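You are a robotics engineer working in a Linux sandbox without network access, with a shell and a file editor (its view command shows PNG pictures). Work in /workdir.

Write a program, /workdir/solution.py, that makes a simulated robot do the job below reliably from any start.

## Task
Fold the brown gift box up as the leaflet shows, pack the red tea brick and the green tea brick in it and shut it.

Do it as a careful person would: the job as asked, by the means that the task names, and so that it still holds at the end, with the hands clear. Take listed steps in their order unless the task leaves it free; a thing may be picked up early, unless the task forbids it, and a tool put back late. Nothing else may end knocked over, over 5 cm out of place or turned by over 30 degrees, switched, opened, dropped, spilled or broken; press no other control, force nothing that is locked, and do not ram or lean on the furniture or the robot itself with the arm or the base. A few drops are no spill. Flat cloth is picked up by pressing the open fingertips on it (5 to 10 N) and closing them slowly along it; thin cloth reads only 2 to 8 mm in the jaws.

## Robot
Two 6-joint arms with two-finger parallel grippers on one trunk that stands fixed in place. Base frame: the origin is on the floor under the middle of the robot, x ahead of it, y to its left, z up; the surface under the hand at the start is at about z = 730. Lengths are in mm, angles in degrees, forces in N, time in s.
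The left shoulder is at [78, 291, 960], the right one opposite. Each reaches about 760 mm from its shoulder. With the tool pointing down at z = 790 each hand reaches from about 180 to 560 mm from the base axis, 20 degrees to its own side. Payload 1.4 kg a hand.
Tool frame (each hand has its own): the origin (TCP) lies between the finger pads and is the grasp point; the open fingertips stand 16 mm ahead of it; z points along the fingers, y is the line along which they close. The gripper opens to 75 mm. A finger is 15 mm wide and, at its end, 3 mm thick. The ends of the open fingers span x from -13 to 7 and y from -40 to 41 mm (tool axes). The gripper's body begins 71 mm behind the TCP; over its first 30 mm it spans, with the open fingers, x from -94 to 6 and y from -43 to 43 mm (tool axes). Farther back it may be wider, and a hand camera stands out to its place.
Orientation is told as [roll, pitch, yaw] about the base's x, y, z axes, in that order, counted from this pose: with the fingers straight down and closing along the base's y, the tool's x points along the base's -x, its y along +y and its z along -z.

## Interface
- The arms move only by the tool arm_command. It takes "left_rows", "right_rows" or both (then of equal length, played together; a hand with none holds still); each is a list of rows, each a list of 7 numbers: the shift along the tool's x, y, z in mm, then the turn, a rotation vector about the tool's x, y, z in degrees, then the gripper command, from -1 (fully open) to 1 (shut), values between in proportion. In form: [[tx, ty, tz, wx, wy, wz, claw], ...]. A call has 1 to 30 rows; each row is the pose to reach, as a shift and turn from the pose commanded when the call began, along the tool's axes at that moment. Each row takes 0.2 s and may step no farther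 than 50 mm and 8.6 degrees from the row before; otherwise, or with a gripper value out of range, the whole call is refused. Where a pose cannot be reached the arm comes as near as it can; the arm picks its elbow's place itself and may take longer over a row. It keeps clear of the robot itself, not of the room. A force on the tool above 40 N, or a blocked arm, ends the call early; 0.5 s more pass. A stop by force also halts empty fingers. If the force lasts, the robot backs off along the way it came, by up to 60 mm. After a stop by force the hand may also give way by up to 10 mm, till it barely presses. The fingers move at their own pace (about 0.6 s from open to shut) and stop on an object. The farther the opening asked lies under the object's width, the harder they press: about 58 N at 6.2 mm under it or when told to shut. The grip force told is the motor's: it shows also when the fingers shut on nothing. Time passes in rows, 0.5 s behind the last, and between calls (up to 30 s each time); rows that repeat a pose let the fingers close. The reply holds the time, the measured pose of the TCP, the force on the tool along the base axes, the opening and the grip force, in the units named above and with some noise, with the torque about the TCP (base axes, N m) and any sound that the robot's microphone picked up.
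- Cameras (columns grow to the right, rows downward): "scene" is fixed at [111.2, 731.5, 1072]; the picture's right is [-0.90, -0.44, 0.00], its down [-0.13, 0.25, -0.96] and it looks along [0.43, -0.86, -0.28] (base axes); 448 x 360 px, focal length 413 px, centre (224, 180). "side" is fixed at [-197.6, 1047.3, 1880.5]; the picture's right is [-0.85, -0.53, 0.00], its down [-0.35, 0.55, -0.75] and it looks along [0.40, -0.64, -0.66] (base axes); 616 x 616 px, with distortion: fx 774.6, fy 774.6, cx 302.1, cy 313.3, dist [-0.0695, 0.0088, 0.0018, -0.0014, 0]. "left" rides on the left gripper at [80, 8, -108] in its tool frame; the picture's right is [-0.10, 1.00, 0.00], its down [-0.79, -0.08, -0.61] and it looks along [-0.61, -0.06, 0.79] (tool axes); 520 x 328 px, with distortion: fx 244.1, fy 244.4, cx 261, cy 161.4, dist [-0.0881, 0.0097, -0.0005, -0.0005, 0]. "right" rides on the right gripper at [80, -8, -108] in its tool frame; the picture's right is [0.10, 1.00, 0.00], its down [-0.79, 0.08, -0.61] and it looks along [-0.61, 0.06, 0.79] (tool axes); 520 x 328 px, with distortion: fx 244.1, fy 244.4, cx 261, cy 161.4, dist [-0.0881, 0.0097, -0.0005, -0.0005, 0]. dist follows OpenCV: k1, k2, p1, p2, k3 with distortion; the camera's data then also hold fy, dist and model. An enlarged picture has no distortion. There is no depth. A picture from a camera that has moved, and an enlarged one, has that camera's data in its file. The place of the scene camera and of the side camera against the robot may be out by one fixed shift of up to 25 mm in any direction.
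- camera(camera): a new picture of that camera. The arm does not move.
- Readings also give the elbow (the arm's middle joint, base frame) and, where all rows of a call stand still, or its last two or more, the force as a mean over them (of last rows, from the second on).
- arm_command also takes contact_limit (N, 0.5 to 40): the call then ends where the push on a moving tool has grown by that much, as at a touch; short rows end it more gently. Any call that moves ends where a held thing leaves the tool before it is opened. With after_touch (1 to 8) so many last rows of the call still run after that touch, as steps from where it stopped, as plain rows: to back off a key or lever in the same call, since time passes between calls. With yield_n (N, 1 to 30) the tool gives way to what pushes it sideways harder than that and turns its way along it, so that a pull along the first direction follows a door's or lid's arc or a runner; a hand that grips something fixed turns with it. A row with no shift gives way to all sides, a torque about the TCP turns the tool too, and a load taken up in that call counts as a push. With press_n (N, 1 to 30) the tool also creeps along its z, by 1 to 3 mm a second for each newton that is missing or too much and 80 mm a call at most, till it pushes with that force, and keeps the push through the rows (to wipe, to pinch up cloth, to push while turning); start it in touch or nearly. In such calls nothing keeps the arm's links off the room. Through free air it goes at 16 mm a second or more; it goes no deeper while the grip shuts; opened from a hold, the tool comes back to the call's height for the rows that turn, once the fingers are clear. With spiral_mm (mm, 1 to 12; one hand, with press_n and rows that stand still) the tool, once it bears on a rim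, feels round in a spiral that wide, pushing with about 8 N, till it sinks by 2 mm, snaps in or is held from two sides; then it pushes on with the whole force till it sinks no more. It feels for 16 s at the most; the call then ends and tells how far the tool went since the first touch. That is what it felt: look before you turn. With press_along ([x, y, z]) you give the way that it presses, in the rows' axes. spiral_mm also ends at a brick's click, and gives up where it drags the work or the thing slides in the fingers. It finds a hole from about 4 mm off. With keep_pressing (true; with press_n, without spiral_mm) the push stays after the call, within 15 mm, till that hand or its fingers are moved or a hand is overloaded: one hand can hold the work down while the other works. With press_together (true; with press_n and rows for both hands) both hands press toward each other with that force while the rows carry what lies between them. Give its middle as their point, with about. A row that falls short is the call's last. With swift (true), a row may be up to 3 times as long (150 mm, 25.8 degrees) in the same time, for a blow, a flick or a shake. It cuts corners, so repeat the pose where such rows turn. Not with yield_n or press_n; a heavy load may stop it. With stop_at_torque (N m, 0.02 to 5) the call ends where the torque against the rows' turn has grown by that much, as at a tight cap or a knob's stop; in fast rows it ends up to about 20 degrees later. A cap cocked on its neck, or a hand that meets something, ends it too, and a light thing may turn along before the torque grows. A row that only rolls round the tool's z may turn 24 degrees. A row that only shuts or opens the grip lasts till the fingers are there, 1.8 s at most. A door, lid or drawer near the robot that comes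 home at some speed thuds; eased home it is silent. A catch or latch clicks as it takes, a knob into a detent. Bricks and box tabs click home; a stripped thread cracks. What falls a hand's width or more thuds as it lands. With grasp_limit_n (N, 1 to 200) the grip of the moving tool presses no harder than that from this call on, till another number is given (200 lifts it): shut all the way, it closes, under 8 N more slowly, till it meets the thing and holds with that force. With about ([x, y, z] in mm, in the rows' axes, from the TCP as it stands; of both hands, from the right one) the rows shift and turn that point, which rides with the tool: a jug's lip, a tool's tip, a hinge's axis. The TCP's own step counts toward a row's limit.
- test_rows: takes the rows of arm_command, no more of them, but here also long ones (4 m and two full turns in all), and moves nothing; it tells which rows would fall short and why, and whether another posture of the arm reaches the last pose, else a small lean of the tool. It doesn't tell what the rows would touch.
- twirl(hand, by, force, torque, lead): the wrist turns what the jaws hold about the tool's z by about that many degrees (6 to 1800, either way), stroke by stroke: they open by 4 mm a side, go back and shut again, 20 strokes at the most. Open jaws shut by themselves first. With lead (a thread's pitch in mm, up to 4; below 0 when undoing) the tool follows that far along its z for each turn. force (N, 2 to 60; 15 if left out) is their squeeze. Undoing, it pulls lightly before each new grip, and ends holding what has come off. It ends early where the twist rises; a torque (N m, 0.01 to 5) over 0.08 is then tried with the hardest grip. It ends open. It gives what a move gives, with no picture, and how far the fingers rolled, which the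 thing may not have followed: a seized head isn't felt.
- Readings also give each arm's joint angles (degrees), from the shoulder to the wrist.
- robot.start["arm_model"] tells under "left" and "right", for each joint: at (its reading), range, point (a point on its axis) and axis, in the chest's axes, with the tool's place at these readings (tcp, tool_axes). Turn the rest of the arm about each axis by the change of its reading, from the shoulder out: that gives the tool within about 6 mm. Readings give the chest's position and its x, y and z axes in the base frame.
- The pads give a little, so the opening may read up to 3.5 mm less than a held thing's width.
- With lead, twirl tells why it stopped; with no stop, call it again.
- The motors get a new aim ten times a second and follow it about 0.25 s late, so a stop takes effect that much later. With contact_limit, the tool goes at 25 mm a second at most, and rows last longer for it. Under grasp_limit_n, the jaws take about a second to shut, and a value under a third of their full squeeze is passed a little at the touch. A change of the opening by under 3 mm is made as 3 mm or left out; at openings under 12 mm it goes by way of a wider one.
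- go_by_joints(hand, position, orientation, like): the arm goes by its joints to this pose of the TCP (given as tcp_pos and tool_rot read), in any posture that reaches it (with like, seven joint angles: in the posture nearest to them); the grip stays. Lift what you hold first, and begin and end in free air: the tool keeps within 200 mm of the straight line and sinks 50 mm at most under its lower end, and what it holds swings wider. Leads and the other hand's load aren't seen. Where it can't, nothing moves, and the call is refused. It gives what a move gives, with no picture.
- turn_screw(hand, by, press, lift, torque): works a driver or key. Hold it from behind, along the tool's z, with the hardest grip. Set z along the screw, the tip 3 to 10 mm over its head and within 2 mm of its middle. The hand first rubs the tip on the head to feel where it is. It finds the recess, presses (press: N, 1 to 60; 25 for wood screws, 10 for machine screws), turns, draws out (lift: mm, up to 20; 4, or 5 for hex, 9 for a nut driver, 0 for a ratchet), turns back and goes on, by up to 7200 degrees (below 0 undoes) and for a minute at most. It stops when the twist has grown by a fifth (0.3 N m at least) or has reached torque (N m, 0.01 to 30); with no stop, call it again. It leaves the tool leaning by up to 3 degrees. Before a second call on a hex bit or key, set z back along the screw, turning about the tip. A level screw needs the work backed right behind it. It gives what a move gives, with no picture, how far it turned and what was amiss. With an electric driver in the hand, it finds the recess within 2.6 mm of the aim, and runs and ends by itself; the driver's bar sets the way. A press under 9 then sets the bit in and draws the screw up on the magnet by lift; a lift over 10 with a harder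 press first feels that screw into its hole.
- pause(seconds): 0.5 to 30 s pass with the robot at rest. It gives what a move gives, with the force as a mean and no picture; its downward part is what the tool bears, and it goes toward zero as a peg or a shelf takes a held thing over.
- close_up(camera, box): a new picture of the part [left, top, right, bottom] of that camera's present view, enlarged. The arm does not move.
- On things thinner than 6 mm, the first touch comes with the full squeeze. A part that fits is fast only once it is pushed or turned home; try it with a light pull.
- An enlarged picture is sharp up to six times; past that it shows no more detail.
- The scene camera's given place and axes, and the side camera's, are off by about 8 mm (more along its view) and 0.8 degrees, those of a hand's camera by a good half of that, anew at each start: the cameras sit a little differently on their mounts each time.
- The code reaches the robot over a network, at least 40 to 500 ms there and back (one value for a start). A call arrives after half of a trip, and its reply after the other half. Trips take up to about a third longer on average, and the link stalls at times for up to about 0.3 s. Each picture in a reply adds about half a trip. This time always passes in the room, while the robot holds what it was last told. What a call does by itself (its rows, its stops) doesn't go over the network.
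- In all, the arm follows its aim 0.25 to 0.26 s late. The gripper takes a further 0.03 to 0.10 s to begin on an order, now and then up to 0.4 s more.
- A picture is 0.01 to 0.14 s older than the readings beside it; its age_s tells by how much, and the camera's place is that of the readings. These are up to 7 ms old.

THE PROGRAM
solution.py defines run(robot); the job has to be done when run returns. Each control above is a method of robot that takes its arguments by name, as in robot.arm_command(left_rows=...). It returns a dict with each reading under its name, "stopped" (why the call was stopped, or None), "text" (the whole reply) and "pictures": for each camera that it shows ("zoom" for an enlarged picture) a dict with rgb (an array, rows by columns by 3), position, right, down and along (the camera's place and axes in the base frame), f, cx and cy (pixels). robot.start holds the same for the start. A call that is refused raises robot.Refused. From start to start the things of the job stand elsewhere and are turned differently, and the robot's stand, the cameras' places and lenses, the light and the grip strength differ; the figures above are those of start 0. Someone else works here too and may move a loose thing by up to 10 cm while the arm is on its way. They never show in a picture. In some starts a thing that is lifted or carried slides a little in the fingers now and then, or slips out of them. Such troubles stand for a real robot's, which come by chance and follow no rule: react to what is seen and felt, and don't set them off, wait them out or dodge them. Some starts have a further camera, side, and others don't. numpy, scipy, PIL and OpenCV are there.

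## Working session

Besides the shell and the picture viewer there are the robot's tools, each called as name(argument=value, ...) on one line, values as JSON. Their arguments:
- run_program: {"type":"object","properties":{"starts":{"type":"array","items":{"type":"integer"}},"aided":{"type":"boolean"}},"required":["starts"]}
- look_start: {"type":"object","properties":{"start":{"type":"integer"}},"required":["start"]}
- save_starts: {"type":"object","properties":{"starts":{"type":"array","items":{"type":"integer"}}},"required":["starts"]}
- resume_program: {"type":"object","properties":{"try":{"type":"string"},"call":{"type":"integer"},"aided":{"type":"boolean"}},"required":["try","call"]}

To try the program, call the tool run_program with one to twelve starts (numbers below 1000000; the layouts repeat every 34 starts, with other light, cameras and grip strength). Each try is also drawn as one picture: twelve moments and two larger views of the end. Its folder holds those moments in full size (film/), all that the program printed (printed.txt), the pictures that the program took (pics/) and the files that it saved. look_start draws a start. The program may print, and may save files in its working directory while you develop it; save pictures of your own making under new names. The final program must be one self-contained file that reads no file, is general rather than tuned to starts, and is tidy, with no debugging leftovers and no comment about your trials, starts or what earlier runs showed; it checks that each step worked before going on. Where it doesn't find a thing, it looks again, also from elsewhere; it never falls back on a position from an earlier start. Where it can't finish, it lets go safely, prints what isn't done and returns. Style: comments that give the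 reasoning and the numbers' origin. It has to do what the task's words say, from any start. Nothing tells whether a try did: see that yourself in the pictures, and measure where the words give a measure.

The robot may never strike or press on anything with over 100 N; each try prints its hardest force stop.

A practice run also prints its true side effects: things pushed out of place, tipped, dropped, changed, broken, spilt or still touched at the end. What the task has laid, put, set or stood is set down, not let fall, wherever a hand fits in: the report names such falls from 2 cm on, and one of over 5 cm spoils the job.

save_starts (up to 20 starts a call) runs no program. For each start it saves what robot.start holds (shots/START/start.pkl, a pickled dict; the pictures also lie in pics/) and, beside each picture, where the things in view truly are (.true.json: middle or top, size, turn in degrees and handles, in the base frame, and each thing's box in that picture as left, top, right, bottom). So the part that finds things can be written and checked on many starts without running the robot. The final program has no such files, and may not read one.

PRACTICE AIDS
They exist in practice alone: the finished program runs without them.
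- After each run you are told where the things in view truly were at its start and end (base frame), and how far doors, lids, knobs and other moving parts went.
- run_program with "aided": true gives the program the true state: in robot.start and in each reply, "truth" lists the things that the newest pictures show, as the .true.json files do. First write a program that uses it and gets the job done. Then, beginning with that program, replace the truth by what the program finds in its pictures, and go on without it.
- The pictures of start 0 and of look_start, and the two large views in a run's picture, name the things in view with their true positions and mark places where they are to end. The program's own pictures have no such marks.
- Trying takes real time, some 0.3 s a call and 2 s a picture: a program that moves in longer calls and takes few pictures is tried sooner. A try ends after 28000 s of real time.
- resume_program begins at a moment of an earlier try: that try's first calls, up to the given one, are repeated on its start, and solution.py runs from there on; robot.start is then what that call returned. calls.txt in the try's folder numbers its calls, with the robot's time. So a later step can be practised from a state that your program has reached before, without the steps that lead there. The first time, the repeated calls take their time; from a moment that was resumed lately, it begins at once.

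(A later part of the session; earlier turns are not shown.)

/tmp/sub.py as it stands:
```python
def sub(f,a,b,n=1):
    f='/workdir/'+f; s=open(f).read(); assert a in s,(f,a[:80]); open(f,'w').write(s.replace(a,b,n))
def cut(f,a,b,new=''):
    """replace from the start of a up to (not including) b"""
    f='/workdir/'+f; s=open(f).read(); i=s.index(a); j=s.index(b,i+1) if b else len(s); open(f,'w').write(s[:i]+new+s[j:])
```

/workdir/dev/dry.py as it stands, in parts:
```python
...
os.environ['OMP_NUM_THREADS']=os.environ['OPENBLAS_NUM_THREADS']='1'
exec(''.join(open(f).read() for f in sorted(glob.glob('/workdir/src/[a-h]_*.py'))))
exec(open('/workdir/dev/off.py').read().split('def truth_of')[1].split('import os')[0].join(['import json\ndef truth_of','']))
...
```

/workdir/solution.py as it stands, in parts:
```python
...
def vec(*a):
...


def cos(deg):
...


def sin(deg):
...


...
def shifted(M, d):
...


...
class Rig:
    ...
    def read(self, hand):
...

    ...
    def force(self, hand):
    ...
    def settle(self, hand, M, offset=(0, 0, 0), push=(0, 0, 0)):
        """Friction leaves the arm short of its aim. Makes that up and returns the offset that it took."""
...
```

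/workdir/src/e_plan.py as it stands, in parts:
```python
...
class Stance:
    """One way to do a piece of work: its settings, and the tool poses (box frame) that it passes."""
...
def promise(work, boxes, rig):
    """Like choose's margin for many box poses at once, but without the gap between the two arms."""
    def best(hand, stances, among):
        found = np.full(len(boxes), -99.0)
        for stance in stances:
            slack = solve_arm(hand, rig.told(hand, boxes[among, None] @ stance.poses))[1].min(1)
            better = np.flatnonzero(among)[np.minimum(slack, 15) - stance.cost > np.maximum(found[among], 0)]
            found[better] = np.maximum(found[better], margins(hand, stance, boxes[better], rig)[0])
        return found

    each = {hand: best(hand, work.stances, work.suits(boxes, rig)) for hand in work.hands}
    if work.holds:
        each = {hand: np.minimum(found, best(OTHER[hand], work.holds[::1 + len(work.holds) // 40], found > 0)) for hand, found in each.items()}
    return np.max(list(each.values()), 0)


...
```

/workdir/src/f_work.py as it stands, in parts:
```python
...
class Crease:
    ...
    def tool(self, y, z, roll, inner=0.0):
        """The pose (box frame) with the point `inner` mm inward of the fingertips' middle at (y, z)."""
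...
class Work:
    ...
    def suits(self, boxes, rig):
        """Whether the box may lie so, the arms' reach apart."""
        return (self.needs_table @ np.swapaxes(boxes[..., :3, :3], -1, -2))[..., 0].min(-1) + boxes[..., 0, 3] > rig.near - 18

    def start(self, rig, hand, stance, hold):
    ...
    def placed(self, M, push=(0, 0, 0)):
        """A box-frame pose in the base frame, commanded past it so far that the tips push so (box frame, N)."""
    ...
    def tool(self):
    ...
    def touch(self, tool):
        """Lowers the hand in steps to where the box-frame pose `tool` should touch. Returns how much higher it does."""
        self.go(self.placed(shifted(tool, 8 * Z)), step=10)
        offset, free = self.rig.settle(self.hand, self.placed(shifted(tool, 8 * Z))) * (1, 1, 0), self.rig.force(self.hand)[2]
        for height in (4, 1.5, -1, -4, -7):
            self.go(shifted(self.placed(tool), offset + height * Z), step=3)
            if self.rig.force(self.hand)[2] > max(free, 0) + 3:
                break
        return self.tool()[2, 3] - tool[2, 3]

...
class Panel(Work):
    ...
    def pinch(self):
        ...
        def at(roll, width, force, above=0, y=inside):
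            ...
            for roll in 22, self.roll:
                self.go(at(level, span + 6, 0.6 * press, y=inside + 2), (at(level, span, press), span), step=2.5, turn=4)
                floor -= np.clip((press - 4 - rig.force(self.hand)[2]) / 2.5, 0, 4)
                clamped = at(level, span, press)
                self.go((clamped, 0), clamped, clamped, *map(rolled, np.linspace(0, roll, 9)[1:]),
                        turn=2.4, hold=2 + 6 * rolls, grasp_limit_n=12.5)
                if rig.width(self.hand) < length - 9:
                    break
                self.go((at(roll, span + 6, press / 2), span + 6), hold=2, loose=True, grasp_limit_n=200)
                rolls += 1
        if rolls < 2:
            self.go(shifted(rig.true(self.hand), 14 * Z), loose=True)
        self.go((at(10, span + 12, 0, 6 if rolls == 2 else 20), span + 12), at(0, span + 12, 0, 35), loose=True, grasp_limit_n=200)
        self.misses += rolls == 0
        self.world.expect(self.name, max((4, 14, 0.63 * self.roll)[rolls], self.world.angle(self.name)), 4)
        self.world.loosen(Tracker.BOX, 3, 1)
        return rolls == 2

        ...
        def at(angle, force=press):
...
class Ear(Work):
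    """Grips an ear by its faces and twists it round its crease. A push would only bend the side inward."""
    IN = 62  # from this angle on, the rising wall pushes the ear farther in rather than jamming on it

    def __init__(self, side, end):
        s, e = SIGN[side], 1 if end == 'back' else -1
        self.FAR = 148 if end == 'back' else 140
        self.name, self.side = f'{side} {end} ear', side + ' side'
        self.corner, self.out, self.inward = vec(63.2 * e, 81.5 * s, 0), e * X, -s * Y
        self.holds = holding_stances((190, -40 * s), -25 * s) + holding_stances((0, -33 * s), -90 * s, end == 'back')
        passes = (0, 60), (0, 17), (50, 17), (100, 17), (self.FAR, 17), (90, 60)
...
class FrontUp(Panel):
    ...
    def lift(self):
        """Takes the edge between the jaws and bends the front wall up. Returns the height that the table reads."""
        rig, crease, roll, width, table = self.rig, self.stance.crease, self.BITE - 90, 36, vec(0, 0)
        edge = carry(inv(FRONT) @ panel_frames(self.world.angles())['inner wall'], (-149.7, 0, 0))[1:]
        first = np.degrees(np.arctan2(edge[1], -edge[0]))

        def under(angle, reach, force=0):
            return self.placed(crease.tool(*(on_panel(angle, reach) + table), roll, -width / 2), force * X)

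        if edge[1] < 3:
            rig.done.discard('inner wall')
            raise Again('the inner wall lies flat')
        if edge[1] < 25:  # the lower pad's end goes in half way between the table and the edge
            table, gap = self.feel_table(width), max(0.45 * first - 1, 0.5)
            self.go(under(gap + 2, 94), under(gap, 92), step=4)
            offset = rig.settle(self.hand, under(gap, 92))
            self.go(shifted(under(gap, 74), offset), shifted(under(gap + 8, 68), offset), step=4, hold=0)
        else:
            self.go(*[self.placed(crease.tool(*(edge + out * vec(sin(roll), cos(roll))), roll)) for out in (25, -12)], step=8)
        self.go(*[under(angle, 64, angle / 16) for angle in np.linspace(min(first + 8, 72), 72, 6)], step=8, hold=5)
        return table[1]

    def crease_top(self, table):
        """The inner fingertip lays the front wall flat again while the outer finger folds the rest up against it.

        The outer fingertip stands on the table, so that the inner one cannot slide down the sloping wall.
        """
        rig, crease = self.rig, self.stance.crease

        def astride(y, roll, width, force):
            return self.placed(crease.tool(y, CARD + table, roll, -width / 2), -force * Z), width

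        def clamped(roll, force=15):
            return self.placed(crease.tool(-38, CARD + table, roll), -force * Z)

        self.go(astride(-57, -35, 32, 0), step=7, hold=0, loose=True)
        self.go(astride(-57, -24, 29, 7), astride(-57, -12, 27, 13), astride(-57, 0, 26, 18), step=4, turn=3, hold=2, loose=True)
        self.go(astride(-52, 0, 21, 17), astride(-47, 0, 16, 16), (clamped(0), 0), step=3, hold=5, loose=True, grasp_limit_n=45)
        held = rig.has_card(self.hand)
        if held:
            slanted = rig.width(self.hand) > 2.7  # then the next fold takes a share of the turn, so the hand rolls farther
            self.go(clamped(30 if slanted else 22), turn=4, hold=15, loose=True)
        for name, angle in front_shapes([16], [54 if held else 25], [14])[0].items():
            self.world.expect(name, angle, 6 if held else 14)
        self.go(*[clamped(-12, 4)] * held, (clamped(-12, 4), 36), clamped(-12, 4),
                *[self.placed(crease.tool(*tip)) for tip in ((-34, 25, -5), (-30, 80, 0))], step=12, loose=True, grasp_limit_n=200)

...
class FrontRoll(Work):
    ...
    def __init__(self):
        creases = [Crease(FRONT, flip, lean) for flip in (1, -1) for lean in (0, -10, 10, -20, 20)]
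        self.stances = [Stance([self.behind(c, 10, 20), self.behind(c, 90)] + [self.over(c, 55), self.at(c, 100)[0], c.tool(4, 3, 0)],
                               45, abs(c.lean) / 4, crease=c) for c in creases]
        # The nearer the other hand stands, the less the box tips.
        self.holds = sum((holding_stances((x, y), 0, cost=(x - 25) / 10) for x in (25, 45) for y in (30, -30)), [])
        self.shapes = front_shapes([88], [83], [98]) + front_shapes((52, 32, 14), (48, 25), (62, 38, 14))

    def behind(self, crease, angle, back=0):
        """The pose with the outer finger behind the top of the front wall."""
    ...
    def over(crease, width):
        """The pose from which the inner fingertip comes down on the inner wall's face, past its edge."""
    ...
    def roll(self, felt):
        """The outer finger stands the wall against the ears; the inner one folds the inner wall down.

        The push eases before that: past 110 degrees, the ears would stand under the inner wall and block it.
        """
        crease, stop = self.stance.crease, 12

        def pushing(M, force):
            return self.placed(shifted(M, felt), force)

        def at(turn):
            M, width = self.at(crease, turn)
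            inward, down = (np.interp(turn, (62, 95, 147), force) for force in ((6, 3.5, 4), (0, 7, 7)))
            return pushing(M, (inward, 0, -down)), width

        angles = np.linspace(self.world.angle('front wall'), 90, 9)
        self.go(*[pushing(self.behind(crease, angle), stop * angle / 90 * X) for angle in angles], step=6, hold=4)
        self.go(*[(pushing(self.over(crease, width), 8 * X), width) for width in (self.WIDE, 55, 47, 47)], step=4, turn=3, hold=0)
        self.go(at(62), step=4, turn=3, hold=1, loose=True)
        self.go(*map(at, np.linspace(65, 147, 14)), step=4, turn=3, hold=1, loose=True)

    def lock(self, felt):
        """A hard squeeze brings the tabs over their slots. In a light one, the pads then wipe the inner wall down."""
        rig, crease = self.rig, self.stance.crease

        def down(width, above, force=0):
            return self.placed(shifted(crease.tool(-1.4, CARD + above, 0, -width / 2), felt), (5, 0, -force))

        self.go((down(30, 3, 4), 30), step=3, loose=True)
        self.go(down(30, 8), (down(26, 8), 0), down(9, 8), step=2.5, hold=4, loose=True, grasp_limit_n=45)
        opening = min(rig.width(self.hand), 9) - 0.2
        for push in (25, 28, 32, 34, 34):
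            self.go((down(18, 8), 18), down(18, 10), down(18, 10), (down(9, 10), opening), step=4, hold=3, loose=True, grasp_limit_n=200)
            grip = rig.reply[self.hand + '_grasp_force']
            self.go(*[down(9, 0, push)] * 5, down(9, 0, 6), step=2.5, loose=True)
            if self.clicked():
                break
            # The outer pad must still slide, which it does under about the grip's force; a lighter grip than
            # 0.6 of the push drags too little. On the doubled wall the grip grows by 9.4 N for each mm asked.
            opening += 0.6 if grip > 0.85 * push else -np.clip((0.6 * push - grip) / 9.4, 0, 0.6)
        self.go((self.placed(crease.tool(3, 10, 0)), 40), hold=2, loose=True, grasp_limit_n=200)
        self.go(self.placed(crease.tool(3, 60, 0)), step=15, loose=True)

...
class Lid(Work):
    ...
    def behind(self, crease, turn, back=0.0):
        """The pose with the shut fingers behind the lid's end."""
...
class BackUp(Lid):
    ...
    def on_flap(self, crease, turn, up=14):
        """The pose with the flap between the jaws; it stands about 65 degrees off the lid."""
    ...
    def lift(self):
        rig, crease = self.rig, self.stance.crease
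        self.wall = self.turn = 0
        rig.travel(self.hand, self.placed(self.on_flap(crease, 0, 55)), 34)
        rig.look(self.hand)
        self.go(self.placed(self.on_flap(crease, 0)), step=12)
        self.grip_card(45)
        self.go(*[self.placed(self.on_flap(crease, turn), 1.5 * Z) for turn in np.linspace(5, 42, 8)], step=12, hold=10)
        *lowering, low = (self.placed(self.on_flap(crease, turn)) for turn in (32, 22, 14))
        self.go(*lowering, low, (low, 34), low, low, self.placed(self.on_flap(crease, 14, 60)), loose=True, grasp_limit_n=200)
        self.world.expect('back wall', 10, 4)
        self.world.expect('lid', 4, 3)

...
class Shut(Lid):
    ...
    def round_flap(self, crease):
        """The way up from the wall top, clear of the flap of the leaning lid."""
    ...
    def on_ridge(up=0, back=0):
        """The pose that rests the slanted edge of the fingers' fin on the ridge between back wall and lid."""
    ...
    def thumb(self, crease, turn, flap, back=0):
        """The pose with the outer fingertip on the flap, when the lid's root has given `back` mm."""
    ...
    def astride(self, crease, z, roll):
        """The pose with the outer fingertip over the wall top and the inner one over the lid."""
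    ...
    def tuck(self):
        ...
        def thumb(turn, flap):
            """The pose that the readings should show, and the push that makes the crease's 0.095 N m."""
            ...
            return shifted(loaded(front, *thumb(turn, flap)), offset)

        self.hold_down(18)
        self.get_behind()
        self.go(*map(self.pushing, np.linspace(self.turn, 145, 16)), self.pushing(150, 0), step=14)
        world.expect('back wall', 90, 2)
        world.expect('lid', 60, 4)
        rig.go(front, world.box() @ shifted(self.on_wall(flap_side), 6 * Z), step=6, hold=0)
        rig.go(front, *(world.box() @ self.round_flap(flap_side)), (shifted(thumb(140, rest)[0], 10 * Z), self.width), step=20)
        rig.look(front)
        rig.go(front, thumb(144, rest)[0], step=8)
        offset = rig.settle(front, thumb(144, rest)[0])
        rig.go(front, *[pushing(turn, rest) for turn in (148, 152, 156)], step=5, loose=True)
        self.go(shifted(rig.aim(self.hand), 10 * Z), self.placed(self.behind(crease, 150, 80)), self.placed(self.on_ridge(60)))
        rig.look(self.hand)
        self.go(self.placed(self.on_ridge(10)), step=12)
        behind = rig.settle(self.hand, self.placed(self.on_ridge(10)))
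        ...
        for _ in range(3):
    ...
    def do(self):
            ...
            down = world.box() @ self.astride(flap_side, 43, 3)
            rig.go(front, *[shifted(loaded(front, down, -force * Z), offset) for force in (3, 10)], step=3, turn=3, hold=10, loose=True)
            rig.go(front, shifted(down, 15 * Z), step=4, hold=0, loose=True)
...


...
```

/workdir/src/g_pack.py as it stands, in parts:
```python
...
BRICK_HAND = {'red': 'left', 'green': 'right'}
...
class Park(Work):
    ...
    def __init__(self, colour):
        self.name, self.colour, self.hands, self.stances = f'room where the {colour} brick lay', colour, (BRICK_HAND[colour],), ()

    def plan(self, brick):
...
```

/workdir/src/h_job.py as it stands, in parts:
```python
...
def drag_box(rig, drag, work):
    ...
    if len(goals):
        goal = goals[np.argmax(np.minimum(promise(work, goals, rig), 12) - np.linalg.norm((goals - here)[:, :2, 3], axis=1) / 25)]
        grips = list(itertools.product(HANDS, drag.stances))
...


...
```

```bash
cd /workdir; cat > /tmp/e2.py <<'EOF'
exec(open('/workdir/dev/sub.py').read())
import ast,glob
F='src/f_work.py'
sub(F,"    IN = 62  # from this angle on","    least = 6  # the two hands work close together\n    IN = 62  # from this angle on")
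src=lambda:''.join(open(f).read() for f in sorted(glob.glob('/workdir/src/[a-h]_*.py')))
before=ast.dump(ast.parse(src()))
def br(f,a,b,ind): sub(f,a+' '+b,a+'\n'+' '*ind+b)
br('src/e_plan.py',"work.holds[::1 + len(work.holds) // 40], found > 0))","for hand, found in each.items()}",16)
br(F,"at(0, span + 12, 0, 35),","loose=True, grasp_limit_n=200)",16)
br(F,"* vec(sin(roll), cos(roll))), roll))","for out in (25, -12)], step=8)",22)
br(F,"astride(-57, 0, 26, 18),","step=4, turn=3, hold=2, loose=True)",16)
br(F,"(clamped(0), 0),","step=3, hold=5, loose=True, grasp_limit_n=45)",16)
br(F,"((-34, 25, -5), (-30, 80, 0))],","step=12, loose=True, grasp_limit_n=200)",16)
br(F,"for width in (self.WIDE, 55, 47, 47)],","step=4, turn=3, hold=0)",16)
br(F,"(down(9, 10), opening),","step=4, hold=3, loose=True, grasp_limit_n=200)",20)
br(F,"self.placed(self.on_flap(crease, 14, 60)),","loose=True, grasp_limit_n=200)",16)
br(F,"self.round_flap(flap_side)),","(shifted(thumb(140, rest)[0], 10 * Z), self.width), step=20)",15)
br(F,"self.placed(self.behind(crease, 150, 80)),","self.placed(self.on_ridge(60)))",16)
br(F,"for force in (3, 10)],","step=3, turn=3, hold=10, loose=True)",19)
br('src/h_job.py',"np.minimum(promise(work, goals, rig), 12)","- np.linalg.norm((goals - here)",31)
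assert before==ast.dump(ast.parse(src()))
sub(F,"""        self.stances = [Stance([self.behind(c, 10, 20), self.behind(c, 90)] + [self.over(c, 55), self.at(c, 100)[0], c.tool(4, 3, 0)],
                               45, abs""","""        self.stances = [Stance([self.behind(c, 10, 20), self.behind(c, 90), self.over(c, 55), self.at(c, 100)[0],
                                c.tool(4, 3, 0)], 45, abs""")
sub(F,"""        offset, free = self.rig.settle(self.hand, self.placed(shifted(tool, 8 * Z))) * (1, 1, 0), self.rig.force(self.hand)[2]
""","""        offset = self.rig.settle(self.hand, self.placed(shifted(tool, 8 * Z))) * (1, 1, 0)
        free = self.rig.force(self.hand)[2]
""")
sub(F,"""        return (self.needs_table @ np.swapaxes(boxes[..., :3, :3], -1, -2))[..., 0].min(-1) + boxes[..., 0, 3] > rig.near - 18
""","""        nearest = (self.needs_table @ np.swapaxes(boxes[..., :3, :3], -1, -2))[..., 0].min(-1) + boxes[..., 0, 3]
        return nearest > rig.near - 18
""")
sub('src/g_pack.py',"""        self.name, self.colour, self.hands, self.stances = f'room where the {colour} brick lay', colour, (BRICK_HAND[colour],), ()
""","""        self.name, self.colour = f'room where the {colour} brick lay', colour
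        self.hands, self.stances = (BRICK_HAND[colour],), ()
""")
open('/workdir/solution.py','w').write(src())
EOF
python3 /tmp/e2.py; python3 -m py_compile solution.py; sed -n '/    def tuck(self):/,/^class Handle/p' solution.py; sed -n '/    def lock(self, felt):/,/    def do/p' solution.py; (timeout 40 python3 dev/dry.py 0 > /tmp/d1.txt 2>&1 & timeout 40 python3 dev/dry.py 1 > /tmp/d2.txt 2>&1; wait); cat /tmp/d1.txt /tmp/d2.txt; grep -n "open(\|import os\|pickle" solution.py
```

```text
    def tuck(self):
        """Returns the offset that the front hand's friction took."""
        rig, world, front, crease, flap_side = self.rig, self.world, OTHER[self.hand], self.stance.crease, self.hold.crease
        rest = world.angle('lid flap')

        def thumb(turn, flap):
            """The pose that the readings should show, and the push that makes the crease's 0.095 N m."""
            folded = np.clip((flap - rest) / (100 - rest), 0, 1)
            M = world.box() @ self.thumb(flap_side, turn, flap, -2.3 + 5.3 * folded)
            push = world.box()[:3, :3] @ (vec(-cos(turn), 0, -sin(turn)) * 95 / self.depth * folded)
            return shifted(M, 0.8 * (push - M[:3, 2] * (push @ M[:3, 2]))), push

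        def pushing(turn, flap):
            return shifted(loaded(front, *thumb(turn, flap)), offset)

        self.hold_down(18)
        self.get_behind()
        self.go(*map(self.pushing, np.linspace(self.turn, 145, 16)), self.pushing(150, 0), step=14)
        world.expect('back wall', 90, 2)
        world.expect('lid', 60, 4)
        rig.go(front, world.box() @ shifted(self.on_wall(flap_side), 6 * Z), step=6, hold=0)
        rig.go(front, *(world.box() @ self.round_flap(flap_side)),
               (shifted(thumb(140, rest)[0], 10 * Z), self.width), step=20)
        rig.look(front)
        rig.go(front, thumb(144, rest)[0], step=8)
        offset = rig.settle(front, thumb(144, rest)[0])
        rig.go(front, *[pushing(turn, rest) for turn in (148, 152, 156)], step=5, loose=True)
        self.go(shifted(rig.aim(self.hand), 10 * Z), self.placed(self.behind(crease, 150, 80)),
                self.placed(self.on_ridge(60)))
        rig.look(self.hand)
        self.go(self.placed(self.on_ridge(10)), step=12)
        behind = rig.settle(self.hand, self.placed(self.on_ridge(10)))
        self.go(shifted(self.placed(self.on_ridge(), (-4, 0, -17)), behind), step=3, hold=2)
        for _ in range(3):
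            missing = 21 - rig.force(self.hand)[2]
            if missing < 3:
                break
            self.go(shifted(rig.aim(self.hand), -min(missing / 2, 5) * Z), step=3, hold=2)
        world.loosen(Tracker.BOX, 4, 1.5)
        world.expect('lid', 66, 3)
        rig.look(front)
        behind = rig.aim(self.hand)[:3, 3] - self.placed(self.on_ridge(), (-4, 0, -20))[:3, 3]

        def pin(forward):
            return shifted(self.placed(self.on_ridge(), (-forward, 0, -20)), behind)

        def fold():
            """The flap folds under 7 N. With more, the fingertip has slid up to the crease and shoves the box."""
            for turn, flap, forward in ((156, 70, 6), (158, 85, 7), (159, 96, 8), (160, 106, 8)):
                rig.go(front, pushing(turn, flap), step=2, hold=2, beside=pin(forward), loose=True)
                if -rig.force(front) @ world.box()[:3, 0] > (10 if turn == 160 else 8.5):
                    return False
            return True

        if not fold():  # wider jaws let the lid rise, so that the outer fingertip bears lower on the flap
            self.width, self.depth = Shut.width + 4, Shut.depth + 4
            rig.go(front, (pushing(152, rest), self.width), step=3, hold=3, beside=pin(6), loose=True)
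            if not fold():
                rig.go(front, pushing(160, 106), step=2, hold=2, beside=pin(8), loose=True)
        for turn, flap in (165, 107), (169.5, 105):
            rig.go(front, pushing(turn, flap), step=2, hold=2, beside=pin(8), loose=True)
        over = world.box() @ self.astride(flap_side, 44, -30)
        rig.go(front, shifted(loaded(front, over, -2 * Z), offset), step=2, turn=2, hold=2, beside=pin(4), loose=True)
        self.go(self.placed(self.on_ridge(10)), step=3, hold=0)
        self.go(self.placed(self.on_ridge(70, 110)))
        for name, angle in self.shapes[0].items():
            world.expect(name, angle, 2)
        return offset

    def do(self):
        rig, world, front, flap_side = self.rig, self.world, OTHER[self.hand], self.hold.crease
        self.least = 2  # from now on the lid leans over the sides by which the box would be moved
        self.width, self.depth = Shut.width, Shut.depth
        self.note_angles()
        if self.turn < 165:
            offset = self.tuck()
        else:
            offset = vec(0, 0, 0)
            rig.travel(front, world.box() @ self.astride(flap_side, 75, 3), self.width)
        for enough in (176, 173, 170):  # pictures tell the lid's turn to 5 degrees
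            down = world.box() @ self.astride(flap_side, 43, 3)
            rig.go(front, *[shifted(loaded(front, down, -force * Z), offset) for force in (3, 10)],
                   step=3, turn=3, hold=10, loose=True)
            rig.go(front, shifted(down, 15 * Z), step=4, hold=0, loose=True)
            rig.go(front, world.box() @ flap_side.tool(-60, 115, -15), hold=10)
            world.loosen(Tracker.BOX, 5, 2)
            rig.look(front, self.shapes)
            self.note_angles()
            if self.turn > enough:
                return
            if self.turn < 160:  # the flap is not in
                break
            rig.go(front, world.box() @ self.astride(flap_side, 75, 3))
        raise Again('the lid does not stay shut')


class Handle(Work):
    def lock(self, felt):
        """A hard squeeze brings the tabs over their slots. In a light one, the pads then wipe the inner wall down."""
        rig, crease = self.rig, self.stance.crease

        def down(width, above, force=0):
0 [387 59 -1] n233 f657 RWTRBLl15 RWTGBLr15 LSl15 >[387 59]-1 RSl8 LFEl13 RFEl11 IWl15 FWl12 Tl12 >[450 160]-75 RBEl12 >[450 160]-135 LBEr12 LFl13 LLWl7 >[470 0]105 RLWr10 BWr12 RTBl13 >[340 -80]-60 GTBr13 Ll13 T1300 c412 cpu25
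1 [438 -6 16] n273 f714 RWTRBLl15 RWTGBLr15 RSr12 >[438 -6]16 LSr8 RFEr13 LFEr11 IWr15 FWr12 Tr12 {s26 g13 r76} >[450 -160]75 LBEr12 >[450 -160]135 RBEl12 LFr13 RLWr7 >[470 0]-105 LLWl10 BWl12 GTBr13 >[340 80]60 RTBl13 Lr13 T1308 c414 cpu23
```

```bash
cd /workdir; cp solution.py bak/solution_round5.py; cp -r src bak/src_round5
```

```text
(no output)
```

run_program(starts=[1001,1002,1003,1004,1005,1006,1007,1008,1009,1010], aided=false)

```text
start 1001: the program ran to its end; ended at 1413 s after 564 calls; force stops 0; side effects: none; picture: runs/058_start1001/film.png
truly, at the start (base frame, mm): brown gift box middle [494.0, 40.0, 731.0], turned -69.0 degrees; red tea brick middle [506.0, 301.0, 741.0], turned -108.0 degrees; brown gift box inside top [495.0, 40.0, 733.0], turned -69.0 degrees; green tea brick middle [558.0, -124.0, 741.0], turned 39.0 degrees
truly, at the end (base frame, mm): brown gift box middle [394.0, 18.0, 731.0], turned -161.0 degrees; red tea brick middle [422.0, 26.0, 744.0], turned -162.0 degrees; brown gift box inside top [394.0, 17.0, 733.0], turned -161.0 degrees; green tea brick middle [358.0, 10.0, 744.0], turned 19.0 degrees; brown gift box wall top middle [374.0, 78.0, 771.0], turned to 81.2 degrees (shut 90.0, open 0.0); brown gift box front wall middle [373.0, 82.0, 751.0], turned to 89.3 degrees (shut 90.0, open 0.0); brown gift box left front ear middle [428.0, 97.0, 751.0], turned to 89.5 degrees (shut 90.0, open 0.0); brown gift box inner wall middle [375.0, 75.0, 752.0], turned to 97.6 degrees (shut 90.0, open 0.0); brown gift box lid flap middle [376.0, 71.0, 759.0], turned to 87.3 degrees (shut 90.0, open 0.0); brown gift box right front ear middle [319.0, 60.0, 751.0], turned to 89.5 degrees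 (shut 90.0, open 0.0); brown gift box right back ear middle [357.0, -61.0, 751.0], turned to 89.2 degrees (shut 90.0, open 0.0); brown gift box back wall middle [415.0, -46.0, 751.0], turned to 86.6 degrees (shut 90.0, open 0.0); brown gift box right lid wing middle [324.0, -10.0, 758.0], turned to 96.5 degrees (shut 90.0, open 0.0); brown gift box lid middle [396.0, 11.0, 772.0], turned to 91.5 degrees (shut 90.0, open 0.0); brown gift box left side middle [471.0, 44.0, 751.0], turned to 88.7 degrees (shut 90.0, open 0.0); brown gift box right side middle [316.0, -8.0, 751.0], turned to 88.7 degrees (shut 90.0, open 0.0)
truly, parts that move: brown gift box left front ear turns from 90 (shut) to 0 (open) degrees: -0 at the start, -13.1 to 139.5 on the way, 89.5 at the end; brown gift box left side turns from 90 (shut) to 0 (open) degrees: 0 at the start, 0 to 140.4 on the way, 88.7 at the end; brown gift box inner wall turns from 90 (shut) to 0 (open) degrees: 0 at the start, 0 to 110.4 on the way, 97.6 at the end; brown gift box wall top turns from 90 (shut) to 0 (open) degrees: -0 at the start, -0 to 100.7 on the way, 81.2 at the end; brown gift box front wall turns from 90 (shut) to 0 (open) degrees: -0 at the start, -0.3 to 92.1 on the way, 89.3 at the end; brown gift box left back ear turns from 90 (shut) to 0 (open) degrees: 0 at the start, -13 to 146.8 on the way, 89.2 at the end; brown gift box back wall turns from 90 (shut) to 0 (open) degrees: -0 at the start, -1.4 to 90.7 on the way, 86.6 at the end; brown gift box right front ear turns from 90 (shut) to 0 (open) degrees: -0 at the start, -12 to 139.2 on the way, 89.5 at the end
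6 s: room where the red brick lay
48 s: room where the green brick lay
94 s: right side
258 s: left side
377 s: right front ear
454 s: left front ear
500 s: inner wall
551 s: front wall
610 s: tabs
680 s: left back ear
776 s: right back ear
822 s: left lid wing
961 s: lid flap
1042 s: right lid wing
1158 s: back wall
1256 s: green tea brick
1281 s: red tea brick
1321 s: lid

start 1002: the program ran to its end; ended at 1162 s after 488 calls; force stops 0; side effects: none; picture: runs/058_start1002/film.png
truly, at the start (base frame, mm): brown gift box middle [402.0, -48.0, 731.0], turned -89.0 degrees; red tea brick middle [463.0, 178.0, 741.0], turned -173.0 degrees; brown gift box inside top [403.0, -48.0, 733.0], turned -89.0 degrees; green tea brick middle [382.0, -249.0, 741.0], turned 173.0 degrees; brown gift box right front ear middle [316.0, -151.0, 731.0], turned to -0.0 degrees (shut 90.0, open 0.0); brown gift box right side middle [404.0, -149.0, 731.0], turned to 0.0 degrees (shut 90.0, open 0.0); brown gift box wall top middle [293.0, -51.0, 731.0], turned to -0.0 degrees (shut 90.0, open 0.0); brown gift box front wall middle [315.0, -50.0, 731.0], turned to -0.0 degrees (shut 90.0, open 0.0); brown gift box inner wall middle [270.0, -51.0, 731.0], turned to 0.0 degrees (shut 90.0, open 0.0); brown gift box right back ear middle [489.0, -147.0, 731.0], turned to 0.0 degrees (shut 90.0, open 0.0); brown gift box left front ear middle [312.0, 51.0, 731.0], turned to -0.0 degrees (shut 90.0, open 0.0); brown gift box back wall middle [488.0, -46.0, 731.0], turned to -0.0 degrees (shut 90.0, open 0.0); brown gift box left side middle [399.0, 53.0, 731.0], turned to 0.0 degrees (shut 90.0, open 0.0); brown gift box right lid wing middle [573.0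, -136.0, 731.0], turned to 0.0 degrees (shut 90.0, open 0.0); brown gift box left back ear middle [485.0, 55.0, 731.0], turned to 0.0 degrees (shut 90.0, open 0.0); brown gift box lid middle [569.0, -44.0, 731.0], turned to 0.0 degrees (shut 90.0, open 0.0)
truly, at the end (base frame, mm): brown gift box middle [371.0, -88.0, 731.0], turned 0.0 degrees; red tea brick middle [394.0, 415.0, 741.0], turned -69.0 degrees; brown gift box inside top [371.0, -86.0, 733.0], turned 0.0 degrees; green tea brick middle [402.0, -425.0, 741.0], turned -110.0 degrees; brown gift box wall top middle [371.0, -178.0, 766.0], turned to 36.6 degrees (shut 90.0, open 0.0); brown gift box inner wall middle [371.0, -160.0, 775.0], turned to 72.8 degrees (shut 90.0, open 0.0); brown gift box left front ear middle [312.0, -154.0, 753.0], turned to 83.1 degrees (shut 90.0, open 0.0); brown gift box front wall middle [371.0, -166.0, 747.0], turned to 52.9 degrees (shut 90.0, open 0.0); brown gift box lid flap middle [370.0, 156.0, 732.0], turned to 0.2 degrees (shut 90.0, open 0.0); brown gift box right front ear middle [431.0, -153.0, 753.0], turned to 83.2 degrees (shut 90.0, open 0.0); brown gift box left side middle [288.0, -88.0, 751.0], turned to 84.9 degrees (shut 90.0, open 0.0); brown gift box left lid wing middle [279.0, 81.0, 732.0], turned to 0.2 degrees (shut 90.0, open 0.0); brown gift box lid middle [370.0, 80.0, 732.0], turned to -0.7 degrees (shut 90.0, open 0.0); brown gift box right side middle [454.0, -87.0, 751.0], turned to 85.0 degrees (shut 90.0, open 0.0); brown gift box right lid wing middle [461.0, 83.0, 732.0], turned to 0.1 degrees (shut 90.0, open 0.0); brown gift box left back ear middle [285.0, -3.0, 751.0], turned to -5.3 degrees (shut 90.0, open 0.0)
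truly, parts that move: brown gift box right front ear turns from 90 (shut) to 0 (open) degrees: -0 at the start, -18.8 to 139.1 on the way, 83.2 at the end; brown gift box right side turns from 90 (shut) to 0 (open) degrees: 0 at the start, 0 to 142.5 on the way, 85 at the end; brown gift box wall top turns from 90 (shut) to 0 (open) degrees: -0 at the start, -0 to 69.4 on the way, 36.6 at the end; brown gift box front wall turns from 90 (shut) to 0 (open) degrees: -0 at the start, -0.4 to 91.8 on the way, 52.9 at the end; brown gift box inner wall turns from 90 (shut) to 0 (open) degrees: 0 at the start, 0 to 124 on the way, 72.8 at the end; brown gift box right back ear turns from 90 (shut) to 0 (open) degrees: 0 at the start, -18.7 to 0.4 on the way, -7.4 at the end; brown gift box left front ear turns from 90 (shut) to 0 (open) degrees: -0 at the start, -18.2 to 139.3 on the way, 83.1 at the end; brown gift box back wall turns from 90 (shut) to 0 (open) degrees: -0 at the start, -1.3 to 2 on the way, 0.5 at the end
4 s: room where the red brick lay
34 s: room where the green brick lay
56 s: right side
202 s: left side
386 s: right front ear
431 s: left front ear
477 s: inner wall
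522 s: front wall
576 s: tabs
672 s: tabs is tried again: the front wall does not lock
692 s: tabs
785 s: tabs is tried again: the front wall does not lock
804 s: tabs
905 s: tabs is tried again: the front wall does not lock
924 s: tabs
1024 s: tabs is tried again: the front wall does not lock
1044 s: tabs
1148 s: tabs is tried again: the front wall does not lock
Stopped: tabs: the front wall does not lock. Not done: tabs, left back ear, right back ear, left lid wing, right lid wing, lid flap, back wall, red tea brick, green tea brick, lid

start 1003: the program ran to its end; ended at 1405 s after 567 calls; force stops 0; side effects: none; picture: runs/058_start1003/film.png
truly, at the start (base frame, mm): brown gift box middle [390.0, -24.0, 731.0], turned -76.0 degrees; red tea brick middle [465.0, 178.0, 741.0], turned 133.0 degrees; brown gift box inside top [391.0, -24.0, 733.0], turned -76.0 degrees; green tea brick middle [443.0, -235.0, 741.0], turned 166.0 degrees; brown gift box right front ear middle [329.0, -143.0, 731.0], turned to -0.0 degrees (shut 90.0, open 0.0); brown gift box right side middle [414.0, -122.0, 731.0], turned to 0.0 degrees (shut 90.0, open 0.0); brown gift box front wall middle [306.0, -45.0, 731.0], turned to -0.0 degrees (shut 90.0, open 0.0); brown gift box wall top middle [284.0, -50.0, 731.0], turned to -0.0 degrees (shut 90.0, open 0.0); brown gift box inner wall middle [262.0, -55.0, 731.0], turned to 0.0 degrees (shut 90.0, open 0.0); brown gift box right back ear middle [497.0, -102.0, 731.0], turned to 0.0 degrees (shut 90.0, open 0.0); brown gift box back wall middle [473.0, -4.0, 731.0], turned to -0.0 degrees (shut 90.0, open 0.0); brown gift box left front ear middle [281.0, 53.0, 731.0], turned to -0.0 degrees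 (shut 90.0, open 0.0); brown gift box right lid wing middle [576.0, -72.0, 731.0], turned to 0.0 degrees (shut 90.0, open 0.0); brown gift box left side middle [366.0, 74.0, 731.0], turned to 0.0 degrees (shut 90.0, open 0.0); brown gift box lid middle [552.0, 16.0, 731.0], turned to 0.0 degrees (shut 90.0, open 0.0); brown gift box left back ear middle [449.0, 94.0, 731.0], turned to 0.0 degrees (shut 90.0, open 0.0)
truly, at the end (base frame, mm): brown gift box middle [360.0, 86.0, 731.0], turned -16.0 degrees; red tea brick middle [327.0, 95.0, 744.0], turned 164.0 degrees; brown gift box inside top [361.0, 87.0, 733.0], turned -16.0 degrees; green tea brick middle [385.0, 72.0, 744.0], turned 164.0 degrees; brown gift box left back ear middle [322.0, 163.0, 751.0], turned to 89.3 degrees (shut 90.0, open 0.0); brown gift box back wall middle [380.0, 151.0, 751.0], turned to 87.0 degrees (shut 90.0, open 0.0); brown gift box left lid wing middle [290.0, 112.0, 753.0], turned to 98.5 degrees (shut 90.0, open 0.0); brown gift box left side middle [282.0, 109.0, 751.0], turned to 89.7 degrees (shut 90.0, open 0.0); brown gift box right back ear middle [435.0, 130.0, 751.0], turned to 89.6 degrees (shut 90.0, open 0.0); brown gift box lid middle [362.0, 92.0, 767.0], turned to 96.0 degrees (shut 90.0, open 0.0); brown gift box right lid wing middle [434.0, 69.0, 753.0], turned to 98.2 degrees (shut 90.0, open 0.0); brown gift box left front ear middle [287.0, 41.0, 751.0], turned to 89.5 degrees (shut 90.0, open 0.0); brown gift box right side middle [439.0, 63.0, 751.0], turned to 89.7 degrees (shut 90.0, open 0.0); brown gift box lid flap middle [345.0, 33.0, 749.0], turned to 83.4 degrees (shut 90.0, open 0.0); brown gift box wall top middle [342.0, 25.0, 771.0],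 turned to 81.3 degrees (shut 90.0, open 0.0); brown gift box inner wall middle [344.0, 28.0, 752.0], turned to 97.6 degrees (shut 90.0, open 0.0)
truly, parts that move: brown gift box right front ear turns from 90 (shut) to 0 (open) degrees: -0 at the start, -14.3 to 137.9 on the way, 89.5 at the end; brown gift box right side turns from 90 (shut) to 0 (open) degrees: 0 at the start, 0 to 141 on the way, 89.7 at the end; brown gift box front wall turns from 90 (shut) to 0 (open) degrees: -0 at the start, -0.2 to 92.3 on the way, 89.3 at the end; brown gift box wall top turns from 90 (shut) to 0 (open) degrees: -0 at the start, -0 to 101.9 on the way, 81.3 at the end; brown gift box inner wall turns from 90 (shut) to 0 (open) degrees: 0 at the start, 0 to 111.8 on the way, 97.6 at the end; brown gift box right back ear turns from 90 (shut) to 0 (open) degrees: 0 at the start, -14.3 to 147 on the way, 89.6 at the end; brown gift box back wall turns from 90 (shut) to 0 (open) degrees: -0 at the start, -4.9 to 90.7 on the way, 87 at the end; brown gift box left front ear turns from 90 (shut) to 0 (open) degrees: -0 at the start, -14.4 to 139.3 on the way, 89.5 at the end
5 s: room where the red brick lay
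33 s: room where the green brick lay
57 s: right side
253 s: left side
375 s: right front ear
416 s: left front ear
463 s: inner wall
543 s: front wall
602 s: tabs
669 s: right back ear
770 s: left back ear
814 s: lid flap
892 s: left lid wing
1057 s: right lid wing
1174 s: back wall
1224 s: red tea brick
1283 s: green tea brick
1310 s: lid

start 1004: the program ran to its end; ended at 1435 s after 593 calls; force stops 0; side effects: none; picture: runs/058_start1004/film.png
truly, at the start (base frame, mm): brown gift box middle [388.0, 52.0, 731.0], turned -85.0 degrees; red tea brick middle [470.0, 234.0, 741.0], turned -154.0 degrees; brown gift box inside top [390.0, 52.0, 733.0], turned -85.0 degrees; green tea brick middle [463.0, -224.0, 741.0], turned 119.0 degrees; brown gift box left side middle [379.0, 153.0, 731.0], turned to 0.0 degrees (shut 90.0, open 0.0); brown gift box left front ear middle [292.0, 145.0, 731.0], turned to -0.0 degrees (shut 90.0, open 0.0); brown gift box left back ear middle [464.0, 160.0, 731.0], turned to 0.0 degrees (shut 90.0, open 0.0); brown gift box front wall middle [302.0, 44.0, 731.0], turned to -0.0 degrees (shut 90.0, open 0.0); brown gift box wall top middle [280.0, 42.0, 731.0], turned to -0.0 degrees (shut 90.0, open 0.0); brown gift box inner wall middle [257.0, 40.0, 731.0], turned to 0.0 degrees (shut 90.0, open 0.0); brown gift box back wall middle [474.0, 60.0, 731.0], turned to -0.0 degrees (shut 90.0, open 0.0); brown gift box left lid wing middle [549.0, 159.0, 731.0], turned to 0.0 degrees (shut 90.0, open 0.0); brown gift box right side middle [398.0, -49.0, 731.0], turned to 0.0 degrees (shut 90.0, open 0.0); brown gift box lid middle [555.0, 67.0, 731.0], turned to 0.0 degrees (shut 90.0, open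 0.0); brown gift box right front ear middle [311.0, -56.0, 731.0], turned to -0.0 degrees (shut 90.0, open 0.0); brown gift box right back ear middle [483.0, -40.0, 731.0], turned to 0.0 degrees (shut 90.0, open 0.0)
truly, at the end (base frame, mm): brown gift box middle [393.0, 36.0, 731.0], turned 15.0 degrees; red tea brick middle [360.0, 33.0, 744.0], turned -165.0 degrees; brown gift box inside top [393.0, 38.0, 733.0], turned 15.0 degrees; green tea brick middle [422.0, 42.0, 744.0], turned -165.0 degrees; brown gift box back wall middle [375.0, 102.0, 751.0], turned to 86.9 degrees (shut 90.0, open 0.0); brown gift box right back ear middle [434.0, 113.0, 751.0], turned to 89.4 degrees (shut 90.0, open 0.0); brown gift box left back ear middle [319.0, 82.0, 751.0], turned to 89.5 degrees (shut 90.0, open 0.0); brown gift box left front ear middle [354.0, -40.0, 751.0], turned to 89.5 degrees (shut 90.0, open 0.0); brown gift box lid middle [391.0, 43.0, 770.0], turned to 93.9 degrees (shut 90.0, open 0.0); brown gift box wall top middle [410.0, -25.0, 771.0], turned to 81.1 degrees (shut 90.0, open 0.0); brown gift box front wall middle [411.0, -28.0, 751.0], turned to 89.3 degrees (shut 90.0, open 0.0); brown gift box right lid wing middle [464.0, 61.0, 755.0], turned to 99.0 degrees (shut 90.0, open 0.0); brown gift box left lid wing middle [319.0, 21.0, 755.0], turned to 96.9 degrees (shut 90.0, open 0.0); brown gift box inner wall middle [409.0, -21.0, 752.0], turned to 98.3 degrees (shut 90.0, open 0.0); brown gift box right side middle [472.0, 58.0, 751.0], turned to 89.1 degrees (shut 90.0, open 0.0); brown gift box left side middle [314.0, 15.0, 751.0], turned to 89.1 degrees (shut 90.0, open 0.0)
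truly, parts that move: brown gift box left side turns from 90 (shut) to 0 (open) degrees: 0 at the start, 0 to 139.2 on the way, 89.1 at the end; brown gift box left front ear turns from 90 (shut) to 0 (open) degrees: -0 at the start, -10.5 to 139.2 on the way, 89.5 at the end; brown gift box left back ear turns from 90 (shut) to 0 (open) degrees: 0 at the start, -10.4 to 147.6 on the way, 89.5 at the end; brown gift box front wall turns from 90 (shut) to 0 (open) degrees: -0 at the start, -0.3 to 92.6 on the way, 89.3 at the end; brown gift box wall top turns from 90 (shut) to 0 (open) degrees: -0 at the start, -0 to 100.4 on the way, 81.1 at the end; brown gift box inner wall turns from 90 (shut) to 0 (open) degrees: 0 at the start, 0 to 110.5 on the way, 98.3 at the end; brown gift box back wall turns from 90 (shut) to 0 (open) degrees: -0 at the start, -1.5 to 90.7 on the way, 86.9 at the end; brown gift box left lid wing turns from 90 (shut) to 0 (open) degrees: 0 at the start, 0 to 164.2 on the way, 96.9 at the end
5 s: room where the red brick lay
37 s: room where the green brick lay
59 s: left side
173 s: right side
409 s: left front ear
451 s: right front ear
496 s: inner wall
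542 s: front wall
599 s: tabs
679 s: right back ear
775 s: left back ear
819 s: lid flap
917 s: right lid wing
1070 s: left lid wing
1223 s: back wall
1272 s: red tea brick
1319 s: green tea brick
1346 s: lid

start 1005: the program ran to its end; ended at 1355 s after 553 calls; force stops 0; side effects: none; picture: runs/058_start1005/film.png
truly, at the start (base frame, mm): brown gift box middle [450.0, 32.0, 731.0], turned 134.0 degrees; red tea brick middle [419.0, 252.0, 741.0], turned 98.0 degrees; brown gift box inside top [449.0, 31.0, 733.0], turned 134.0 degrees; green tea brick middle [325.0, -233.0, 741.0], turned -111.0 degrees; brown gift box right side middle [381.0, 105.0, 731.0], turned to 0.0 degrees (shut 90.0, open 0.0); brown gift box right back ear middle [319.0, 46.0, 731.0], turned to 0.0 degrees (shut 90.0, open 0.0); brown gift box right front ear middle [444.0, 165.0, 731.0], turned to -0.0 degrees (shut 90.0, open 0.0); brown gift box right lid wing middle [264.0, -19.0, 731.0], turned to 0.0 degrees (shut 90.0, open 0.0); brown gift box back wall middle [388.0, -28.0, 731.0], turned to -0.0 degrees (shut 90.0, open 0.0); brown gift box front wall middle [513.0, 91.0, 731.0], turned to -0.0 degrees (shut 90.0, open 0.0); brown gift box wall top middle [529.0, 107.0, 731.0], turned to -0.0 degrees (shut 90.0, open 0.0); brown gift box inner wall middle [546.0, 123.0, 731.0], turned to 0.0 degrees (shut 90.0, open 0.0); brown gift box lid middle [329.0, -84.0, 731.0], turned to 0.0 degrees (shut 90.0, open 0.0); brown gift box lid flap middle [274.0, -136.0, 731.0], turned to 0.0 degrees (shut 90.0, open 0.0); brown gift box left side middle [520.0, -42.0, 731.0], turned to 0.0 degrees (shut 90.0, open 0.0); brown gift box left back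 ear middle [458.0, -100.0, 731.0], turned to 0.0 degrees (shut 90.0, open 0.0)
truly, at the end (base frame, mm): brown gift box middle [361.0, 74.0, 731.0], turned -15.0 degrees; red tea brick middle [329.0, 85.0, 744.0], turned 164.0 degrees; brown gift box inside top [361.0, 75.0, 733.0], turned -15.0 degrees; green tea brick middle [389.0, 64.0, 744.0], turned -15.0 degrees; brown gift box left back ear middle [320.0, 151.0, 751.0], turned to 89.2 degrees (shut 90.0, open 0.0); brown gift box back wall middle [379.0, 139.0, 751.0], turned to 86.5 degrees (shut 90.0, open 0.0); brown gift box left lid wing middle [289.0, 98.0, 759.0], turned to 95.3 degrees (shut 90.0, open 0.0); brown gift box left side middle [281.0, 96.0, 751.0], turned to 88.5 degrees (shut 90.0, open 0.0); brown gift box right back ear middle [435.0, 119.0, 751.0], turned to 89.2 degrees (shut 90.0, open 0.0); brown gift box lid middle [362.0, 81.0, 773.0], turned to 90.7 degrees (shut 90.0, open 0.0); brown gift box right lid wing middle [435.0, 58.0, 759.0], turned to 93.1 degrees (shut 90.0, open 0.0); brown gift box left front ear middle [288.0, 28.0, 752.0], turned to 89.5 degrees (shut 90.0, open 0.0); brown gift box right side middle [440.0, 52.0, 751.0], turned to 88.5 degrees (shut 90.0, open 0.0); brown gift box lid flap middle [346.0, 21.0, 761.0], turned to 87.8 degrees (shut 90.0, open 0.0); brown gift box wall top middle [344.0, 13.0, 771.0], turned to 80.3 degrees (shut 90.0, open 0.0); brown gift box inner wall middle [345.0, 16.0, 752.0], turned to 98.5 degrees (shut 90.0, open 0.0)
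truly, parts that move: brown gift box right side turns from 90 (shut) to 0 (open) degrees: 0 at the start, 0 to 140.8 on the way, 88.5 at the end; brown gift box right back ear turns from 90 (shut) to 0 (open) degrees: 0 at the start, -13.7 to 146.4 on the way, 89.2 at the end; brown gift box right front ear turns from 90 (shut) to 0 (open) degrees: -0 at the start, -13.7 to 139 on the way, 89.5 at the end; brown gift box right lid wing turns from 90 (shut) to 0 (open) degrees: 0 at the start, 0 to 158.8 on the way, 93.1 at the end; brown gift box back wall turns from 90 (shut) to 0 (open) degrees: -0 at the start, -6.6 to 90.7 on the way, 86.5 at the end; brown gift box front wall turns from 90 (shut) to 0 (open) degrees: -0 at the start, -0.4 to 91.8 on the way, 89.3 at the end; brown gift box wall top turns from 90 (shut) to 0 (open) degrees: -0 at the start, -0 to 96.8 on the way, 80.3 at the end; brown gift box inner wall turns from 90 (shut) to 0 (open) degrees: 0 at the start, 0 to 110.8 on the way, 98.5 at the end
4 s: room where the red brick lay
32 s: room where the green brick lay
74 s: right side
192 s: left side
313 s: right front ear
389 s: left front ear
431 s: inner wall
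478 s: front wall
534 s: tabs
609 s: right back ear
704 s: left back ear
749 s: lid flap
833 s: left lid wing
997 s: right lid wing
1111 s: back wall
1161 s: red tea brick
1211 s: green tea brick
1262 s: lid

start 1006: the program ran to its end; ended at 1676 s after 729 calls; force stops 1, the hardest at 57 N; side effects: none; picture: runs/058_start1006/film.png
truly, at the start (base frame, mm): brown gift box middle [396.0, 31.0, 731.0], turned -86.0 degrees; red tea brick middle [434.0, 280.0, 741.0], turned -153.0 degrees; brown gift box inside top [398.0, 31.0, 733.0], turned -86.0 degrees; green tea brick middle [456.0, -179.0, 741.0], turned 41.0 degrees; brown gift box left front ear middle [302.0, 126.0, 731.0], turned to -0.0 degrees (shut 90.0, open 0.0); brown gift box left side middle [389.0, 132.0, 731.0], turned to 0.0 degrees (shut 90.0, open 0.0); brown gift box right front ear middle [316.0, -75.0, 731.0], turned to -0.0 degrees (shut 90.0, open 0.0)
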